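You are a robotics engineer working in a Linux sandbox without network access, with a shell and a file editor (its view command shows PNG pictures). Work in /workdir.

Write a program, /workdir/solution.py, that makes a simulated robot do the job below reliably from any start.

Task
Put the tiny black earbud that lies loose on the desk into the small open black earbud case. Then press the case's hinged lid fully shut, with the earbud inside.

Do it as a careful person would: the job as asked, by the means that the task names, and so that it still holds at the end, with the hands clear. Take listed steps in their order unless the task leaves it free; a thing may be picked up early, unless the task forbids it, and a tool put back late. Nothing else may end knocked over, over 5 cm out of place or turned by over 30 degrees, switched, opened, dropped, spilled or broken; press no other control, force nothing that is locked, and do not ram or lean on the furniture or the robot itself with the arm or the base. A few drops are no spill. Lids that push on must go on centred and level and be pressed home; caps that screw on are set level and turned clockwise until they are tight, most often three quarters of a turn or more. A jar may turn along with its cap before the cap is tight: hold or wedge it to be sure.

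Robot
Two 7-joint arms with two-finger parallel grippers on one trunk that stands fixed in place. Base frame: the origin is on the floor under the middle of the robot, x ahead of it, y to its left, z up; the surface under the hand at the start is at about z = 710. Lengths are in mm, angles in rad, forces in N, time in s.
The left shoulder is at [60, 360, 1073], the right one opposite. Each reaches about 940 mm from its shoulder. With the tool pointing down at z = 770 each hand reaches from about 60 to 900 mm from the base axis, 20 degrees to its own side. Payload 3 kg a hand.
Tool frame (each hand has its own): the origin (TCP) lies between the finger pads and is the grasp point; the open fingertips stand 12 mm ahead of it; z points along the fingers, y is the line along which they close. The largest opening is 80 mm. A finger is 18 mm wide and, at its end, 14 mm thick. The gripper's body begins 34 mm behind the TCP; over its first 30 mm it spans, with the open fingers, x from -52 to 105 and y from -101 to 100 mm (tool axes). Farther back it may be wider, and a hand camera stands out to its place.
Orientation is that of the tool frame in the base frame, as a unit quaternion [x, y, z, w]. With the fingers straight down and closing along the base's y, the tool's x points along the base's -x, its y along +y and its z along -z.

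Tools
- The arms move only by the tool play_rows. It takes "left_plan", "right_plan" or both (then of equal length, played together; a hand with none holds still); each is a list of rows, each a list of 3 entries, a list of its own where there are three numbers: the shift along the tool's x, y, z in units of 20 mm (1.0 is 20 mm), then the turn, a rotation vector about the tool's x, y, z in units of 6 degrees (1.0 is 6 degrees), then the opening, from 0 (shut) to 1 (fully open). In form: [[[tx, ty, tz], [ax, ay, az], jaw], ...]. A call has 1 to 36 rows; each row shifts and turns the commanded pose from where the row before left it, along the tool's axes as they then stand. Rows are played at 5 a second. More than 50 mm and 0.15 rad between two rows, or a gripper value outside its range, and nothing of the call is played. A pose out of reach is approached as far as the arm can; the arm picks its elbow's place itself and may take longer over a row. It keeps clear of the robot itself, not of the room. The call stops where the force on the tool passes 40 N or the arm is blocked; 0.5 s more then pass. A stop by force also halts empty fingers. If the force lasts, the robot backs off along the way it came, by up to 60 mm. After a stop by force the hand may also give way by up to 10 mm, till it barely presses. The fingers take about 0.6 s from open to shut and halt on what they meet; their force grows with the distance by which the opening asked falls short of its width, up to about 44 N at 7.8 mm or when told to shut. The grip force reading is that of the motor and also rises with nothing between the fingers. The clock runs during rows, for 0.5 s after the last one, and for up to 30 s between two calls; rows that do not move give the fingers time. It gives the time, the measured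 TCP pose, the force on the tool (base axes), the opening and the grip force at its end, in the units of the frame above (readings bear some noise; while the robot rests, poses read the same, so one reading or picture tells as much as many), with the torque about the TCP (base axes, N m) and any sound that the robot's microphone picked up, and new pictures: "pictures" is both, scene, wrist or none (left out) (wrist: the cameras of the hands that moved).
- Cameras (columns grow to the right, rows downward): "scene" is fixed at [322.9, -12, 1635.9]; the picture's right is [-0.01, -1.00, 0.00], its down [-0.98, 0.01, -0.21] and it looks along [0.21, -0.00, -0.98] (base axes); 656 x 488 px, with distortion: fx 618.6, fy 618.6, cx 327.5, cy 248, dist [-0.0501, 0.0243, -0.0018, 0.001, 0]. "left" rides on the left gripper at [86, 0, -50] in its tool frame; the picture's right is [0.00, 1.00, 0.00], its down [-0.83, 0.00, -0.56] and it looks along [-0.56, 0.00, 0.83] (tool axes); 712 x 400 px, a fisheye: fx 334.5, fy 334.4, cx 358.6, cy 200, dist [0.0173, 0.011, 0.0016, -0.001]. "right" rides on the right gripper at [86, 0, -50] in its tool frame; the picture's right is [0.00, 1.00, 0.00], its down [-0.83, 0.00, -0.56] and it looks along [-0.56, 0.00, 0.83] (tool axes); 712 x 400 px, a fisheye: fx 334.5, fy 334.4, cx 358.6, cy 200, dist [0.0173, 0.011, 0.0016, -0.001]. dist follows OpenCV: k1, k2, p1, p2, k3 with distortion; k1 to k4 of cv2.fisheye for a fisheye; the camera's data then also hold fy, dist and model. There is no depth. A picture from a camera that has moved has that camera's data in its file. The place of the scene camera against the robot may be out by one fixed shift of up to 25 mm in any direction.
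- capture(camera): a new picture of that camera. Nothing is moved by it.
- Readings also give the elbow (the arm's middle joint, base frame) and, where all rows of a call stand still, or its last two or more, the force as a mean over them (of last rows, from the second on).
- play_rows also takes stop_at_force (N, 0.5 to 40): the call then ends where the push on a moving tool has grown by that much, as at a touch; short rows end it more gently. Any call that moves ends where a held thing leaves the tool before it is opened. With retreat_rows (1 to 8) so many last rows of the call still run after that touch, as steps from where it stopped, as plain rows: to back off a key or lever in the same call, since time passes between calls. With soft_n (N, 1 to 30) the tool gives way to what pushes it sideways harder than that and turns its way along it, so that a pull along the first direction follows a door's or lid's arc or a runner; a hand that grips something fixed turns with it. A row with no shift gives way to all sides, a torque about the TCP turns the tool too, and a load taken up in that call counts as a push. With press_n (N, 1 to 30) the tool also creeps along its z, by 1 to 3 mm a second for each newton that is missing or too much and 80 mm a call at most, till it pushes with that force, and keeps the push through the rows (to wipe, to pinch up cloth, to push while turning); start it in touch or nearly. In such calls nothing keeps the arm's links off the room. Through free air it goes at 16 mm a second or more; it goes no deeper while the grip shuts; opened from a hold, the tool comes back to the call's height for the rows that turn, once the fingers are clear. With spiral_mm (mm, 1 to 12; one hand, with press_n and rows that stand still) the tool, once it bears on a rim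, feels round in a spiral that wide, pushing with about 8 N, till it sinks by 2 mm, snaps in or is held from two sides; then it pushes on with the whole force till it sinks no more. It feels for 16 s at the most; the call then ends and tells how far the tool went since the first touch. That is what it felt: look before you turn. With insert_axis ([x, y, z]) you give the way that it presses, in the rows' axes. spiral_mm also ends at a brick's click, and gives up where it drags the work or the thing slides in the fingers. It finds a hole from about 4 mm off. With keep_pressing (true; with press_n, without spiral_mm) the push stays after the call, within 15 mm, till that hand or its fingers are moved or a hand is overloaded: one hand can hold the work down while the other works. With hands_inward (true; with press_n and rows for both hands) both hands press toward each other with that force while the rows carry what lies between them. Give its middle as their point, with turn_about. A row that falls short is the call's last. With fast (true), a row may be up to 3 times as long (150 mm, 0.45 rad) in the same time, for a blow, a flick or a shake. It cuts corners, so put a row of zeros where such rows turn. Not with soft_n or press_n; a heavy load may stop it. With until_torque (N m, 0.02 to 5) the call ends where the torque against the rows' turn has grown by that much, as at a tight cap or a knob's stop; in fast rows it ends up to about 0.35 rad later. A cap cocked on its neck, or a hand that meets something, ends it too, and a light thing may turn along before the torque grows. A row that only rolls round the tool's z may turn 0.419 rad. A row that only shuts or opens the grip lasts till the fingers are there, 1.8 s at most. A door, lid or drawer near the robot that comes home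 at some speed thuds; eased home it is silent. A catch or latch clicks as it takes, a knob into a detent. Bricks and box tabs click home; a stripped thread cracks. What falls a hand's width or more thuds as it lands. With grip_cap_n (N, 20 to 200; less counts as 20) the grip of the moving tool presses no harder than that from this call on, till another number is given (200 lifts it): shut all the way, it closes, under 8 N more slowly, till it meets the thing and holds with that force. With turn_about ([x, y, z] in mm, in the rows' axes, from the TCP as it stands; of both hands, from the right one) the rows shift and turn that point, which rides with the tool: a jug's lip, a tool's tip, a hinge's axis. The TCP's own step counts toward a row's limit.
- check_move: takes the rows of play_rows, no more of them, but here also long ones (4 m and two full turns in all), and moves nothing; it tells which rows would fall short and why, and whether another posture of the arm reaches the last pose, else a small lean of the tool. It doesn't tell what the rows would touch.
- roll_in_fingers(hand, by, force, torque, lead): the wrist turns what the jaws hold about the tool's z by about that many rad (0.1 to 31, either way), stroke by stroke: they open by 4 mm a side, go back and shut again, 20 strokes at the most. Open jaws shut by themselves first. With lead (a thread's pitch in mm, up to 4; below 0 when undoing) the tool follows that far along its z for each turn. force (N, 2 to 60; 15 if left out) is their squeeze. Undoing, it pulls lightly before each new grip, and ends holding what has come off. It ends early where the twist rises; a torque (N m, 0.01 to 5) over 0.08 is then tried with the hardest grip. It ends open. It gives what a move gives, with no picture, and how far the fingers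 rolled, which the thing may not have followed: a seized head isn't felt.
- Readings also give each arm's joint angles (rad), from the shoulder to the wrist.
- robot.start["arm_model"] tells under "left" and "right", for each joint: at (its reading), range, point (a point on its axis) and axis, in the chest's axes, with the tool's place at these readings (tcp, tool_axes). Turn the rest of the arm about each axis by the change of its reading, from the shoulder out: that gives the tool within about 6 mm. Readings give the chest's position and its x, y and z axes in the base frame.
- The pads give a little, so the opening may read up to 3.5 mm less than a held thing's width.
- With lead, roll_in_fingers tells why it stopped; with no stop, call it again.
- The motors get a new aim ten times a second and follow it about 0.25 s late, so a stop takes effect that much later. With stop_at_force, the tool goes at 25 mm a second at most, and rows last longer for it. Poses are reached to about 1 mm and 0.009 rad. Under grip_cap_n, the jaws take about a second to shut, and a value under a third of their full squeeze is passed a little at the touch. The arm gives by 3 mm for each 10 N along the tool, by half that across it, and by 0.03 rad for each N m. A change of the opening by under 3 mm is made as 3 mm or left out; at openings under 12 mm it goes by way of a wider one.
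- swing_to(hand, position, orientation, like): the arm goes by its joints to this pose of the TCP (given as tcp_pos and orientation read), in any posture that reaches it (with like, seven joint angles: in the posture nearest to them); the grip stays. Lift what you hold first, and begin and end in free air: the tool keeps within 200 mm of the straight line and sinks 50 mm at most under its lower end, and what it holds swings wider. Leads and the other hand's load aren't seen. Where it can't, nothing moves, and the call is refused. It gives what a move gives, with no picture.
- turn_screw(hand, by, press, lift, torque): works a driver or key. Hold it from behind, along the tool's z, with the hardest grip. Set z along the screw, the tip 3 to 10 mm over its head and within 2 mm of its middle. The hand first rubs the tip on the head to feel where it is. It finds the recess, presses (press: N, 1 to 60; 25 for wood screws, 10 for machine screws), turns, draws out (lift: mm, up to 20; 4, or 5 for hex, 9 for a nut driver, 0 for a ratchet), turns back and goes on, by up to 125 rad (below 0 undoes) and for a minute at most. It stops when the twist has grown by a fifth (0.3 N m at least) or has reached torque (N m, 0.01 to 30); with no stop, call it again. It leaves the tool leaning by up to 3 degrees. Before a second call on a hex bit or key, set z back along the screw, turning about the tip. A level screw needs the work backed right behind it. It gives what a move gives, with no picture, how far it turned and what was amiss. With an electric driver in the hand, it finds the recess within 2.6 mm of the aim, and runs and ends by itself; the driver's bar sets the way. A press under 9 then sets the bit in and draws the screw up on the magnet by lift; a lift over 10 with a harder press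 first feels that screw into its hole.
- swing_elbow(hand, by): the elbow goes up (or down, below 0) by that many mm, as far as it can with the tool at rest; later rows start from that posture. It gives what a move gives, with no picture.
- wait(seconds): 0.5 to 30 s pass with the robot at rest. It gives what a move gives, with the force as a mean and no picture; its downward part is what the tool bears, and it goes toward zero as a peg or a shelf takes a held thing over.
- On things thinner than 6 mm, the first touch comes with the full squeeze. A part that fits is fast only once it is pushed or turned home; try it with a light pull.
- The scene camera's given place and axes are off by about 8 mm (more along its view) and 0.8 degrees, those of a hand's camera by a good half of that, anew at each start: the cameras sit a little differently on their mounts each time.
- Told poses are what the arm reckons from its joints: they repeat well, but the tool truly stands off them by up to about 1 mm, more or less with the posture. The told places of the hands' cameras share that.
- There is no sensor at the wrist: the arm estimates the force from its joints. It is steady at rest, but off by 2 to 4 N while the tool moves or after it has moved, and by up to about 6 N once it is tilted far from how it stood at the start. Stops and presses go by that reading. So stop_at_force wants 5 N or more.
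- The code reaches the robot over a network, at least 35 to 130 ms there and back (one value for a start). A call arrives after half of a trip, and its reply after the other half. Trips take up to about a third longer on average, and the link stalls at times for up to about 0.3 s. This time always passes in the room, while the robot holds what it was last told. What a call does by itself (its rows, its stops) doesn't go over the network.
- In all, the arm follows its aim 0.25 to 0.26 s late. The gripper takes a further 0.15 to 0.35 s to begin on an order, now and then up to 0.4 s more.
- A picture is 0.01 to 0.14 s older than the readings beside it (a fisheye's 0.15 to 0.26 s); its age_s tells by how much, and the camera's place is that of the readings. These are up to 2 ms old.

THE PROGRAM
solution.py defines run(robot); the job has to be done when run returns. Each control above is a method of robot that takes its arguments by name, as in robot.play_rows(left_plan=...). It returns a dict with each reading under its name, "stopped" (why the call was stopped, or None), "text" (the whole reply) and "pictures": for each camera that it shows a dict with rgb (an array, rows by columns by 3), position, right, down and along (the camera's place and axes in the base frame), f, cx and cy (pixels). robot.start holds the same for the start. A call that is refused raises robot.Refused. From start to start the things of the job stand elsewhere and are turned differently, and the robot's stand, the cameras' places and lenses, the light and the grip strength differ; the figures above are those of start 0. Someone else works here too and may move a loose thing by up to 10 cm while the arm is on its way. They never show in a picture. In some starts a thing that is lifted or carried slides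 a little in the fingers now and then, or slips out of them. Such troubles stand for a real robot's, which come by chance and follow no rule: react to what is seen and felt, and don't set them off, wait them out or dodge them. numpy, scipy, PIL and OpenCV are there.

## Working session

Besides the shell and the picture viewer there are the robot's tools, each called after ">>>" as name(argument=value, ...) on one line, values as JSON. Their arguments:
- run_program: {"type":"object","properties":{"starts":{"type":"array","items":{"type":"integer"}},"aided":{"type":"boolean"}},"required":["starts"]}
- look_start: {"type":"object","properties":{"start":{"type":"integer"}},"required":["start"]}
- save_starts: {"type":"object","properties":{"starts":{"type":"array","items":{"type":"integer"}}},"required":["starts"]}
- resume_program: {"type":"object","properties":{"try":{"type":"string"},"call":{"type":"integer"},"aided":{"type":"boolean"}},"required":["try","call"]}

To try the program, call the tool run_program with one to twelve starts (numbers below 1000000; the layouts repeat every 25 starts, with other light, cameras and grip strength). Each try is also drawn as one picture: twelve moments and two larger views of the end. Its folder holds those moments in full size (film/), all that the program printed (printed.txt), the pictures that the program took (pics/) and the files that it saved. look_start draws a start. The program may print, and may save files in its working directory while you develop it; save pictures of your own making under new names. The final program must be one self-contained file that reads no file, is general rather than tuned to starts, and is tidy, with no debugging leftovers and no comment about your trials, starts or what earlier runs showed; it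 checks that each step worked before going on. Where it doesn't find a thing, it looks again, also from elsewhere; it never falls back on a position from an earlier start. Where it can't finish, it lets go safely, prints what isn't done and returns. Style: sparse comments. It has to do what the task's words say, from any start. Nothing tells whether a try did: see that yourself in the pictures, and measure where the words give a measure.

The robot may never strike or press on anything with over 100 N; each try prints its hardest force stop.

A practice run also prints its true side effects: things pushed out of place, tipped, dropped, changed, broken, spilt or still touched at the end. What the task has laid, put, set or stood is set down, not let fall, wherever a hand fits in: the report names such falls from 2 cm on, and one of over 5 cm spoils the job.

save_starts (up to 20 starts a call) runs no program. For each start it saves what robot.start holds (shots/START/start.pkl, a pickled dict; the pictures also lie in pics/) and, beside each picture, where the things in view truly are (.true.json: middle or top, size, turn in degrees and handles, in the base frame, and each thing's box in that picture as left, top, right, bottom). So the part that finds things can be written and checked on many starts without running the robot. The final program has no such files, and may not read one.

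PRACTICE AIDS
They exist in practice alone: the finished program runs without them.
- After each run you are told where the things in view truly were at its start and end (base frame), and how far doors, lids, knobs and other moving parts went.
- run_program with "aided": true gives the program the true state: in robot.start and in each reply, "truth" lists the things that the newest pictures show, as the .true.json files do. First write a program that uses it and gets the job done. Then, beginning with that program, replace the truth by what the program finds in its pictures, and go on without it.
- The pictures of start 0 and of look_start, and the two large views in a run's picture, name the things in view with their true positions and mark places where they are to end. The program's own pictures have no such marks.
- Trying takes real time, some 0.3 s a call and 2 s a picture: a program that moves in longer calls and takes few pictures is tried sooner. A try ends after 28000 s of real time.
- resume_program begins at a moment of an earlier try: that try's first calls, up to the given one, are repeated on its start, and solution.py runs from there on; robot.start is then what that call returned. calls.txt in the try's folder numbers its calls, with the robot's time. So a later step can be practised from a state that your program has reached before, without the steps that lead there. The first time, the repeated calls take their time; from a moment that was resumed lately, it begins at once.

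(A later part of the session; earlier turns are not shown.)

```bash
cd /workdir; wc -l src/*; cat src/a_geometry.py src/b_vision.py
```

```text
  272 src/a_geometry.py
  313 src/b_vision.py
  127 src/c_arm.py
  417 src/d_plan.py
  347 src/e_job.py
 1476 total
"""Put the loose earbud into its open case, then press the lid shut.

Lengths are in mm and angles in degrees. The place of a thing is [x, y, z, yaw], with the lid's
angle added for the case. A hand pose is [x, y, z, yaw, pitch, opening].
"""
import functools
import itertools

import cv2
import numpy as np
from scipy import ndimage, optimize, signal, sparse, spatial
from scipy.spatial.transform import Rotation

DESK = 710.0
MAT = 4.0

CASE_HALF = np.array([32.65, 17.65])
CASE_CORNER, CASE_WALL, CASE_FLOOR, CASE_RIM = 14.0, 2.4, 3.5, 20.0
HINGE = np.array([0.0, 17.2, CASE_RIM])
LID, LID_LENGTH, LID_OPEN = 12.3, 36.0, 100.0
UPRIGHT, LEANING = 58, 48  # a lid that stands steeper than the first is drawn over to the second
BUD_RADIUS, BUD_HEIGHT = 9.0, 12.0

PITCHES = np.arange(-48, 49, 6)
RELEASE = 5.0  # the jaws open by this much to let go inside the case
ROOMY, TIGHT, GRAZING = 22.0, 7.0, 3.0  # distances from the furniture: wanted, usual least, last resort

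SPAN = np.array([1, 1, 1, 2.7, 3, 0.3])
REGRIP, BARRED = 35, 1e6  # costs, as the planner counts them
RANDOM = np.random.default_rng(0)


class Retry(Exception):
    """A step did not work; look again and start it anew."""


class OutOfReach(Retry):
    """The working hand has no safe way to do a step."""


# ---------------------------------------------------------------- geometry

def unit(v):
    return v / np.linalg.norm(v, axis=-1, keepdims=True)


def wrap(angle, period=360):
    return (angle + period / 2) % period - period / 2


def combine(*choices):
    return np.stack(np.meshgrid(*choices, indexing="ij"), -1).reshape(-1, len(choices)).astype(float)


def heading(angle):
    return np.stack([np.cos(np.radians(angle)), np.sin(np.radians(angle))], -1)


def turn(axis, angle):
    c, s = heading(angle)
    return np.array([[c, -s, 0], [s, c, 0], [0, 0, 1]] if axis == "z" else [[1, 0, 0], [0, c, -s], [0, s, c]])


def to_world(points, place):
    return points @ turn("z", place[3]).T + place[:3]


def to_local(points, place):
    return (points - place[:3]) @ turn("z", place[3])


def attach(poses, place):
    """Poses given in a thing's frame, in the base frame."""
    return np.concatenate([to_world(poses[..., :3], place), poses[..., 3:] + [place[3], 0, 0]], -1)


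def tool_axes(pose):
    yaw, pitch = np.radians(pose[..., 3]), np.radians(pose[..., 4])
    c, s, level, lean = np.cos(yaw), np.sin(yaw), np.cos(pitch), np.sin(pitch)
    columns = ([-c * level, -s * level, lean], [-s, c, 0 * c], [-c * lean, -s * lean, -level])
    return np.stack([np.stack(column, -1) for column in columns], -1)


def shifted(poses, by):
    return poses + np.concatenate([by, np.zeros_like(by)], -1)


def raised(poses, by):
    return poses + [0, 0, by, 0, 0, 0]


def opened(poses, opening):
    return poses * [1, 1, 1, 1, 1, 0] + [0, 0, 0, 0, 0, opening]


def span(a, b):
    """About how far the hand's outer parts go between two poses."""
    return np.linalg.norm((b - a) * SPAN, axis=-1)


def between(path, step):
    """Evenly spaced poses along the path or paths, without the first."""
    legs = [np.linspace(a, b, int(span(a, b).max(initial=0) // step) + 2)[1:] for a, b in zip(path[:-1], path[1:])]
    return np.concatenate([np.asarray(path)[:0], *legs])


def box_points(low, high, step):
    points = combine(*(np.linspace(a, b, int((b - a) / step) + 2) for a, b in zip(low, high)))
    return points[((points == low) | (points == high)).any(1)]


def circle(radius, z, count):
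    angle = np.linspace(0, 2 * np.pi, count, endpoint=False)
    return np.c_[radius * np.cos(angle), radius * np.sin(angle), np.full(count, z)]


def box_gap(points, low, high, corner=0.0):
    """Signed distance from a box whose upright edges are rounded."""
    x, y, z = np.moveaxis(np.maximum(np.subtract(low, points), np.subtract(points, high)), -1, 0)
    return edge_gap(edge_gap(x + corner, y + corner) - corner, z)


def rod_gap(points, a, b, radius, far_radius=None):
    length = np.linalg.norm(np.subtract(b, a))
    offset = points - a
    along = offset @ np.subtract(b, a) / length
    across = np.sqrt(np.maximum((offset ** 2).sum(-1) - along ** 2, 0))
    across -= np.interp(along, [0, length], [radius, far_radius or radius])
    return edge_gap(across, np.maximum(-along, along - length))


def edge_gap(a, b):
    return np.hypot(np.maximum(a, 0), np.maximum(b, 0)) + np.minimum(np.maximum(a, b), 0)


def lid_gap(points, case):
    shut = (to_local(points, case) - HINGE) @ turn("x", -case[4]) + HINGE
    return box_gap(shut, [-CASE_HALF[0], HINGE[1] - LID_LENGTH, CASE_RIM], [*CASE_HALF, CASE_RIM + LID], CASE_CORNER)


def case_gap(points, case):
    gap = np.linalg.norm(points - case[:3], axis=-1) - 75
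    near = gap < 30
    local, inner = to_local(points[near], case), CASE_HALF - CASE_WALL
    body = np.maximum(box_gap(local, [*-CASE_HALF, 0], [*CASE_HALF, CASE_RIM], CASE_CORNER),
                      -box_gap(local, [*-inner, CASE_FLOOR], [*inner, 99], CASE_CORNER - CASE_WALL))
    gap[near] = np.minimum(body, lid_gap(points[near], case))
    return gap


def bud_gap(points, bud):
    return rod_gap(points, bud[:3], bud[:3] + [0, 0, BUD_HEIGHT], BUD_RADIUS)


# ---------------------------------------------------------------- the hand's shape, in the tool frame

def marked(points, side):
    """Points with a fourth entry: 1 or -1 on a finger, 0 where they don't move with the jaws."""
    return np.c_[points * [1, side or 1, 1], np.full(len(points), side)]


FINGER_TIP = box_points([-8.75, 0, -4.6], [8.75, 14.3, 12], 4.5)
FINGER_LINK = np.array([(x, 12 + out * 10 + y, -4.6 - back) for x, y, back, out in
                        ((x, y, back, min(back / 16.4, 1)) for x, y, back in
                         box_points([-10.5, -4, 3], [10.5, 4.5, 29], 7))])
FINGERS = np.vstack([marked(part, side) for side in (1, -1) for part in (FINGER_TIP, FINGER_LINK)])
TIP_SKIN = np.vstack([marked(box_points([-8.75, 0, -4.6], [8.75, 14.3, 12], 0.8), side) for side in (1, -1)])
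PALM = marked(np.vstack([
    box_points([-21, -102, -118], [21, 102, -34], 17),
    box_points([-53, -17, -85], [-30, 17, -47], 18),
    box_points([72, -15, -85], [106, 15, -50], 18),
    box_points([-22, -92, -160], [22, -45, -118], 24),
    np.linspace([25, 0, -103], [75, 0, -80], 5),
    circle(33, -95, 10),
    *(circle(45, z, 14) for z in range(-112, -300, -22))]), 0)
HAND = np.vstack([FINGERS, PALM])
CAMERA, SIGHT = np.array([86, 0, -50]), np.array([-0.56, 0, 0.83])


def placed(shape, poses):
    axes = np.swapaxes(tool_axes(poses), -1, -2)
    spread = shape[:, 3:] * (poses[..., None, 5:] / 2 * axes[..., 1:2, :])
    return shape[:, :3] @ axes + spread + poses[..., None, :3]


def least(gap, shape, poses):
    """The smallest gap of any point of the shape, for each pose."""
    flat = poses.reshape(-1, 6)
    gaps = [gap(placed(shape, flat[i:i + 200])).min(1) for i in range(0, len(flat), 200)]
    return np.concatenate(gaps or [[]]).reshape(poses.shape[:-1])


def tip_drop(pitch):
    """How far the lowest corner of a finger lies under the TCP."""
    return 12 * np.cos(np.radians(pitch)) + 8.75 * np.abs(np.sin(np.radians(pitch)))


def held_bud(pitch):
    """The earbud's points in the tool frame after a grip at that pitch."""
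    points = np.vstack([circle(BUD_RADIUS - inset, z, 8) for z, inset in ((0, 2), (3, 0.5), (9, 0.5), (BUD_HEIGHT, 2))])
    return marked((points - [0, 0, 1.5 + tip_drop(pitch)]) @ tool_axes(np.array([0, 0, 0, 0, pitch])), 0)


# ---------------------------------------------------------------- the workstation

class Room:
    """The desk and what stands on it, laid out from the near left corner of its mat."""

    FRONT, LEFT, MAT_DEPTH = -4.5, 397.5, 338.5
    MIC = np.array([121.5, 216.5, 149.5])
    MIC_AXIS = np.array([-0.385, -0.894, -0.232])
    CELL, FIRST_CELL = 8.0, np.array([-400, -480, -10])

    def __init__(self, corner):
        self.corner = corner
        cells = np.moveaxis(np.indices((135, 150, 85)), 0, -1) * self.CELL + self.FIRST_CELL
        self.field = np.array([self.furniture(layer) for layer in cells], np.float32)

    def furniture(self, p):
        mic, axis = self.MIC, self.MIC_AXIS
        return np.min([
            rod_gap(p, mic + 75 * axis, mic + 63 * axis, 21, 28),
            rod_gap(p, mic + 63 * axis, mic - 65 * axis, 28),
            rod_gap(p, mic - 60 * axis, mic - 130 * axis, 20),
            rod_gap(p, [157, 310, 178], [258, 357, 174], 19),  # the microphone's boom
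            rod_gap(p, [33, 325, 90], [248, 352, 115], 15),
            rod_gap(p, [33, 325, 0], [33, 325, 110], 20),
            rod_gap(p, [248, 352, 90], [248, 352, 195], 20),
            box_gap(p, [-18, 285, -20], [65, 361, 20]),
            rod_gap(p, [318.5, 98.5, 0], [318.5, 98.5, 172], 31, 42),  # tumbler
            box_gap(p, [160, 385, -20], [255, 570, 192]),  # headset
            box_gap(p, [2, -600, -20], [228, -162, 28]),  # keyboard
            box_gap(p, [342, -900, -20], [800, 22, 165]),  # phone, monitors and their riser
            box_gap(p, [362, -900, -20], [800, 152, 100]),
            box_gap(p, [447, -900, 220], [800, 158, 700]),
            box_gap(p, [455, 220, -20], [800, 370, 280])], 0)  # lamp

    def gap(self, points):
        cells = np.moveaxis((to_local(points, self.corner) - self.FIRST_CELL) / self.CELL, -1, 0)
        return ndimage.map_coordinates(self.field, cells, order=1, mode="nearest", prefilter=False)

    def mat_gap(self, points):
        return box_gap(to_local(points, self.corner), [0, -900, -400], [self.MAT_DEPTH, 0, MAT], 8)

    def ground_gap(self, points):
        """Distance from the desk top, the mat and the robot's own shelf."""
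        gap = points[..., 2] - DESK
        low = gap < 60
        desk = edge_gap(gap[low], -3 - self.from_edge(points[low]))
        shelf = box_gap(points[low], [-500, -900, 0], [185, 900, 742])
        gap[low] = np.min([desk, self.mat_gap(points[low]), shelf], 0)
        return gap

    def sky(self, places):
        """How much room there is above the places."""
        return self.gap(places[:, None, :3] + np.outer([70, 110, 150, 190], [0, 0, 1])).min(1)

    def bay(self, sky=62):
        """Points of the bare desk with that much room above them."""
        points = to_world(combine(range(40, 180, 10), range(45, 200, 10), [0]), self.corner)
        return points[self.sky(points) > sky]

    def from_mat_edge(self, points):
        return np.abs(self.mat_gap(points * [1, 1, 0] + [0, 0, DESK - 200]))

    def level(self, points):
        return DESK + MAT * (self.mat_gap(points * [1, 1, 0] + [0, 0, DESK]) < 0)

    def from_edge(self, points):
        local = to_local(points, self.corner)
        return np.minimum(local[..., 0] - self.FRONT, self.LEFT - local[..., 1])


# ---------------------------------------------------------------- what things look like

def slab(half, corner, levels):
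    """The corners of a rounded box, from pairs of height and inset."""
    angle = (np.arange(4)[:, None] * 90 + np.linspace(0, 90, 7)).ravel()
    middle = np.repeat([[1, 1], [-1, 1], [-1, -1], [1, -1]], 7, 0) * (np.array(half) - corner)
    return np.vstack([np.c_[middle + (corner - inset) * heading(angle), np.full(28, z)] for z, inset in levels])


CASE_BODY = slab(CASE_HALF, CASE_CORNER, [(0, 3), (4.3, 0), (18.4, 0), (CASE_RIM, 0.5)])
CASE_LID = slab(CASE_HALF, CASE_CORNER, [(22.7, 1.5), (23.7, 0), (30.2, 0), (32.65, 3.1)])
BUD_BODY = slab([8.55, 7.05], 5.7, [(0, 1.5), (2, 0), (8, 0), (10, 1.5)])
BUD_TIP = slab([3.8, 3.8], 3.8, [(6.5, 3), (7.5, 1.1), (10.2, 0), (12.9, 1.1), (13.9, 3)]) + [6, 4.1, 0]


def case_parts(case):
    lid = (CASE_LID - HINGE) @ turn("x", max(case[4], -8)) + HINGE
    return [to_world(part, case) for part in (CASE_BODY, lid)]


def bud_parts(bud):
    return [to_world(part, bud) for part in (BUD_BODY, BUD_TIP)]


def silhouette(parts, step, view, place):
    """The outline of a thing made of convex parts: its points, as a function of the place, and their normals."""
    offsets = [part - view.eye() for part in parts(place)]
    sight = np.vstack(offsets).mean(0)
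    right = unit(np.cross(sight, view.axes[1]))
    frame = np.array([right, np.cross(unit(sight), right)])
    flats = [(part @ frame.T * (sight @ sight / np.maximum(part @ sight, 1))[:, None]) for part in offsets]
    hulls = [spatial.ConvexHull(flat) for flat in flats]
    picks, first, weights, normals = np.eye(sum(map(len, flats))), 0, [], []
    for flat, hull in zip(flats, hulls):
        a, b = hull.vertices, np.roll(hull.vertices, -1)
        sides = flat[b] - flat[a]
        marks = np.r_[0, np.cumsum(np.linalg.norm(sides, axis=1))]
        side, share = np.divmod(np.interp(np.linspace(0, marks[-1], int(min(marks[-1] / step, 200)), endpoint=False),
                                          marks, range(len(marks))), 1)
        side, share = side.astype(int), share[:, None]
        points, outward = flat[a[side]] + share * sides[side], unit(sides[side, ::-1] * [1, -1])
        bare = np.all([((points + way * outward) @ other.equations[:, :2].T + other.equations[:, 2]).max(1) > 0
                       for other in hulls if other is not hull for way in (0.3, step, 2 * step)], 0)
        weights.append((picks[first + a[side]] * (1 - share) + picks[first + b[side]] * share)[bare])
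        normals.append(outward[bare] @ frame)
        first += len(flat)
    weights = np.vstack(weights)
    return lambda moved: weights @ np.vstack(parts(moved)), np.vstack(normals)


case_outline = functools.partial(silhouette, case_parts, 2.5)
bud_outline = functools.partial(silhouette, bud_parts, 1.2)


def straight(edges):
    """Points and normals along edges given as (start, end, normal, number of points)."""
    return (np.vstack([np.linspace(a, b, count) for a, b, _, count in edges]),
            np.vstack([np.tile(normal, (count, 1)) for *_, normal, count in edges]))


MAT_EDGES = [((14, 0, MAT), (Room.MAT_DEPTH - 14, 0, MAT), (0, 1, 0), 50),
             ((0, -14, MAT), (0, -130, MAT), (-1, 0, 0), 20),
             ((Room.MAT_DEPTH, -14, MAT), (Room.MAT_DEPTH, -100, MAT), (1, 0, 0), 20)]
DESK_EDGES = [((Room.FRONT, 10, 0), (Room.FRONT, 270, 0), (1, 0, 0), 50),
              ((80, Room.LEFT, 0), (330, Room.LEFT, 0), (0, -1, 0), 15)]
PAD_EDGES = [((8.75, 9.5, -3), (8.75, 9.5, 9), (0, 1, 0), 10),
             ((8.75, 3.5, 10.2), (8.75, 8, 10.2), (0, 0, 1), 6),
             ((-8.75, 3.5, -5.3), (-8.75, 7, -5.3), (-1, 0, 0), 4)]


def flat_outline(edges, view, corner):
    points, normals = straight(edges)
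    points[:, 2] *= ((to_local(view.eye(), corner) - points) * normals).sum(1) < 0
    return functools.partial(to_world, points), normals @ turn("z", corner[3]).T


mat_outline = functools.partial(flat_outline, MAT_EDGES)
desk_outline = functools.partial(flat_outline, MAT_EDGES + DESK_EDGES)


def pad_outline(view, _=None):
    """The edges of the dark finger pads."""
    points, normals = straight(PAD_EDGES)
    points[:, 1] += view.opening / 2
    points, normals = (np.vstack([part, part * [1, -1, 1]]) @ view.tool.T for part in (points, normals))
    return lambda _=None: points + view.tcp, normals


# ---------------------------------------------------------------- a hand camera's picture

class View:
    """The mount is the camera's error against its given place: a shift and a turn in the tool frame."""

    MOUNT_PLAY = np.array([5, 5, 5, 0.4, 0.4, 0.4])

    def __init__(self, picture, tcp, tool, opening, mount, laden=False):
        self.tcp, self.tool, self.opening, self.mount, self.laden = tcp, tool, opening, mount, laden
        self.axes = np.array([picture[name] for name in ("right", "down", "along")], float)
        self.focus, self.centre = np.array([picture["f"], picture["fy"]]), np.array([picture["cx"], picture["cy"]])
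        self.lens = np.r_[np.array(picture["dist"])[::-1], 1]
        self.grey = cv2.GaussianBlur(np.asarray(picture["rgb"], np.float32)[..., :2].mean(2), (0, 0), 0.7)
        self.shades = np.log(self.grey + 6)
        self.clear = None

    def eye(self, mount=None):
        return self.tcp + self.tool @ (CAMERA + (self.mount if mount is None else mount)[:3])

    def project(self, points, mount=None):
        mount = self.mount if mount is None else mount
        axes = self.axes @ Rotation.from_rotvec(self.tool @ mount[3:], degrees=True).as_matrix().T
        rays = (points - self.eye(mount)) @ axes.T
        radius = np.hypot(rays[..., :1], rays[..., 1:2]) + 1e-9
        angle = np.minimum(np.arctan2(radius, rays[..., 2:]), 1.5)
        return self.centre + self.focus * rays[..., :2] * (angle * np.polyval(self.lens, angle ** 2) / radius)

    def mask(self, room, parts=()):
        """Leave out the pixels that show the lens's rim, the hand, the furniture or these convex parts."""
        size = self.grey.shape[::-1]
        spread = (np.dstack(np.meshgrid(*(np.arange(2, side, 5) for side in size))) - self.centre) / self.focus
        radius, angles = np.linalg.norm(spread, axis=-1, keepdims=True) + 1e-9, np.linspace(0, 1.5, 50)
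        angle = np.interp(radius, angles * np.polyval(self.lens, angles ** 2), angles)
        clear = angle[..., 0] < 1.04
        if room is not None:
            rays = np.dstack([spread / radius * np.sin(angle), np.cos(angle)]) @ self.axes
            far = (self.eye()[2] - DESK) / np.maximum(-rays[..., 2:], 0.2)
            clear &= np.all([room.gap(self.eye() + rays * far * share) > 3 for share in np.linspace(0.05, 1, 36)], 0)
        clear = cv2.resize(clear.astype(np.uint8), size, interpolation=cv2.INTER_NEAREST)
        tip = box_points([-8.75, -1.5, -4.6], [8.75, 14.3, 11], 20)
        link = np.array([(x, y + out, z) for x in (-9, 9) for y in (7, 15) for z, out in ((-4.6, 0), (-24, 16), (-40, 16))])
        hand = [(part + [0, self.opening / 2, 0]) * [1, side, 1] for part in (tip, link) for side in (1, -1)]
        hand += [box_points([-12, -9, -6], [12, 9, 15], 30)] * self.laden
        for part in [*parts, *(part @ self.tool.T + self.tcp for part in hand)]:
            cv2.fillConvexPoly(clear, cv2.convexHull(self.project(part).astype(np.int32)), 0)
        self.clear = cv2.erode(clear, np.ones((5, 5), np.uint8), borderValue=0) > 0
        return self

    def shows(self, pixels):
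        columns, rows = np.moveaxis(np.clip(pixels.round(), 0, np.array(self.grey.shape[::-1]) - 1).astype(int), -1, 0)
        return self.clear[rows, columns]

    def shade(self, points, masked=True):
        """The logarithm of the brightness at the points, NaN where the picture doesn't show them."""
        pixels = self.project(points)
        shades = ndimage.map_coordinates(self.shades, np.moveaxis(pixels, -1, 0)[::-1], order=1, cval=np.nan)
        return np.where(self.shows(pixels), shades, np.nan) if masked else shades

    def scale(self, points):
        """Pixels per mm."""
        return self.focus[0] / np.linalg.norm(points - self.eye(), axis=-1).mean()

    def edges(self, points, normals, reach):
        """The steepest rise in brightness along each normal: its pixel, its direction and whether it is distinct."""
        pixels = self.project(points)
        across = unit(self.project(points + 0.1 * normals) - pixels + 1e-9)
        ways = np.arange(-reach - 1, reach + 1.1, 0.25)
        lines = pixels[:, None] + ways[:, None] * across[:, None]
        grey = ndimage.map_coordinates(self.grey, np.moveaxis(lines, -1, 0)[::-1], order=1) + 6
        rise = (grey[:, 8:] - grey[:, :-8]) / np.sqrt(grey[:, 8:] + grey[:, :-8])
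        best, rows = rise.argmax(1), np.arange(len(points))
        distinct = (best > 0) & (best < rise.shape[1] - 1) & (grey[rows, best + 8] > 1.15 * grey[rows, best])
        return lines[rows, best + 4], across, distinct


# ---------------------------------------------------------------- fitting shapes to pictures

NO_SHIFT = np.zeros((1, 3))


def contrast(view, points, normals, margin, masked=True):
    """For each outline point, from -1 to 1: whether it is dark on its inner side; NaN where it isn't seen."""
    outer, inner = (view.shade(points + side * margin * normals, masked) for side in (1, -1))
    return np.tanh((outer - inner) / 0.4)


def polls(views, outline, place, shifts, margin):
    """For each view: the contrast along an outline at each shift from the place, and each point's share in its area."""
    for view in views:
        points, normals = outline(view, place)
        points = points(place)
        yield (contrast(view, points + shifts[:, None], normals, max(margin, 1.5 / view.scale(points))),
               ((points - points.mean(0)) * normals).sum(1))


def match(*trial, needed=0.5):
    """How well an outline fits the pictures: 1 at best, less where not the needed part of it is seen."""
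    total, seen = np.sum([np.mean([np.nan_to_num(votes), np.isfinite(votes)], -1) for votes, _ in polls(*trial)], 0)
    return total / np.maximum(seen + 0.05, needed)


def evidence(*trial):
    """How much dark an outline explains, so that a whole thing wins over a part of it."""
    return sum(np.nansum((votes - 0.35) * shares, 1) for votes, shares in polls(*trial))


def sweep(views, outline, places, reach, step, measure=match):
    """The best fit on a grid round each of the places, the best first."""
    ways = np.arange(-reach, reach + 0.1, step)
    shifts = combine(ways, ways, [0])
    scores = np.array([measure(views, outline, place, shifts, step) for place in places])
    fits = np.array(places)
    fits[:, :3] += shifts[scores.argmax(1)]
    return fits[np.argsort(-scores.max(1))]


def refine(views, things, reaches, free_mount=False):
    """Draw outlines onto the edges near them. Each thing is (outline, place, play); returns the places.

    The views share one mount, which may be fitted along with them, whole or in part.
    """
    mount = views[0].mount
    values = np.concatenate([mount, *(place for _, place, _ in things)])
    play = np.concatenate([View.MOUNT_PLAY * free_mount, *(play for *_, play in things)])
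    free, prior = play > 0, np.r_[np.zeros(6), values[6:]]
    cuts = np.cumsum([6, *(len(place) for _, place, _ in things)])[:-1]

    def residuals(guess, targets):
        values[free] = guess
        error, *places = np.split(values, cuts)
        return np.concatenate([(guess - prior[free]) / play[free] / 2, *(
            ((view.project(points(places[number])[used], error) - pixels) * across).sum(1)
            for view, number, points, used, pixels, across in targets)])

    for reach in reaches:
        targets = []
        for view in views:
            for number, ((outline, _, _), place) in enumerate(zip(things, np.split(values, cuts)[1:])):
                points, normals = outline(view, place)
                pixels, across, used = view.edges(points(place), normals, max(reach * view.scale(points(place)), 2))
                used &= view.shows(pixels) | (outline is pad_outline)
                targets.append((view, number, points, used, pixels[used], across[used]))
        values[free] = optimize.least_squares(residuals, values[free], args=(targets,), x_scale=play[free],
                                              loss="cauchy", f_scale=max(reach / 2, 0.5), max_nfev=8).x
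        mount[:] = values[:6]
    return np.split(values, cuts)[1:]


def calibrate(views, room):
    """Fit the camera's mount to the finger pads and the mat; returns the score and the mat's corner."""
    shifts = combine(*[np.arange(-13.2, 13.3, 1.2)] * 3)
    score = -((shifts / View.MOUNT_PLAY[:3]) ** 2).sum(1) / 2
    views[0].mount[:] = 0
    for view in views:
        points, normals = pad_outline(view)
        score += np.nansum(contrast(view, points() - (shifts @ view.tool.T)[:, None], normals, 0.8, masked=False), 1)
    views[0].mount[:3] = shifts[score.argmax()]
    corner = sweep([view.mask(room) for view in views], desk_outline, [room.corner], 30, 2)[0]
    play = [5, 5, 0, 0.02]
    corner, = refine(views, [(desk_outline, corner, play)], (14, 8, 4), free_mount=np.arange(6) > 2)
    corner = refine(views, [(pad_outline, [], []), (mat_outline, corner, play)], (4, 2.5, 1.5, 1), free_mount=True)[1]
    return match(views, desk_outline, corner, NO_SHIFT, 2)[0], corner


def spots(views, room, radius, margin, height):
    """Where something dark of about that size lies on the desk, the likeliest first."""
    ring = circle(1, 0, 16)
    grid = to_world(combine(range(0, 345, 3), range(-150, 390, 3), [height]), room.corner).reshape(115, -1, 3)
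    votes = np.concatenate([np.fmin(*np.split(contrast(view, grid[:, :, None] + radius * ring, ring, margin), 2, -1))
                            for view in views], -1)
    score = np.nansum(votes, -1) / np.maximum(np.isfinite(votes).sum(-1), 8) * (room.gap(grid) > radius / 2)
    score = ndimage.gaussian_filter(score, radius / 9)
    peaks = (score == ndimage.maximum_filter(score, radius // 2 + 3)) & (score > 0.1)
    return [np.r_[spot[:2], room.level(spot)] for spot in grid[peaks][np.argsort(-score[peaks])[:6]]]


def fit(views, outline, seeds, turns, reach, step, play):
    """The best fit at the seeds, turned in any of these ways, as (score, place)."""
    best = 0, None
    for seed in seeds:
        places = [refine(views, [(outline, place, play)], (2 * step, step, 1, 0.7))[0]
                  for place in sweep(views, outline, [np.r_[seed, way] for way in turns], reach, step, evidence)[:10]]
        place = max(places, key=lambda place: evidence(views, outline, place, NO_SHIFT, 1)[0])
        score = match(views, outline, place, NO_SHIFT, 1, needed=0.75)[0]
        best = (score, place) if score > best[0] else best
        if score > 0.8:
            break
    return best


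def find_case(views, room):
    seeds = spots([view.mask(room) for view in views], room, 32, 22, 14)[:3]
    return fit(views, case_outline, seeds, combine(range(0, 360, 15), range(0, 101, 20)), 28, 4, [5, 5, 0, 8, 10])


def find_bud(views, room, case):
    seeds = spots([view.mask(room, case_parts(case)) for view in views], room, 9, 6, 6)
    return fit(views, bud_outline, seeds, range(0, 360, 30), 4, 1, [3, 3, 0, 20])


def slip(view, outline, place):
    """How well a thing fits at about its place, how much better farther off, and the slight shift that suits it."""
    shifts = combine(*[np.arange(-18, 18.1, 0.75)] * 2, [0])
    scores = match([view], outline, place, shifts, 1)
    best = np.argmax(scores - 0.015 * (shifts ** 2).sum(1))
    return scores[best], scores.max() - scores[best], shifts[best]


def askew(view, pitch):
    """Signs that the held earbud is off its seat: it is light there, and dark a little way to the other side."""
    middle, line = view.tcp + view.tool @ held_bud(pitch)[:, :3].mean(0), view.tool[:, 1]
    probes = middle + np.outer([-3, 3, 10, -10], unit(np.cross(middle - view.eye(), line)))
    seat, beside = np.split(np.median(view.shade(probes[:, None] + np.outer(range(-4, 5), line), masked=False), 1), 2)
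    pads = view.tcp + combine([8.75], np.array([-1, 1]) * (view.opening / 2 + 5), range(0, 9, 2)) @ view.tool.T
    return np.max(seat - np.maximum(beside, np.median(view.shade(pads, masked=False))))


def filled(view, case):
    """How well the earbud's outline fits something lighter in the dark of the open case."""
    shifts = to_world(combine(np.arange(-22, 22.1, 1.2), np.arange(-8.4, 8.5, 1.2), [CASE_FLOOR]), case) - case[:3]
    sight = case[:3] + [0, 0, 8] + np.outer(range(0, 70, 2), unit(view.eye() - case[:3]))
    shifts, view = shifts[(case_gap(sight[:, None] + shifts, case) > 2).all(0)], view.mask(None)
    return max(-match([view], bud_outline, np.r_[case[:3], yaw], shifts, 1.5, needed=1).min(initial=0)
               for yaw in range(0, 360, 20))
```

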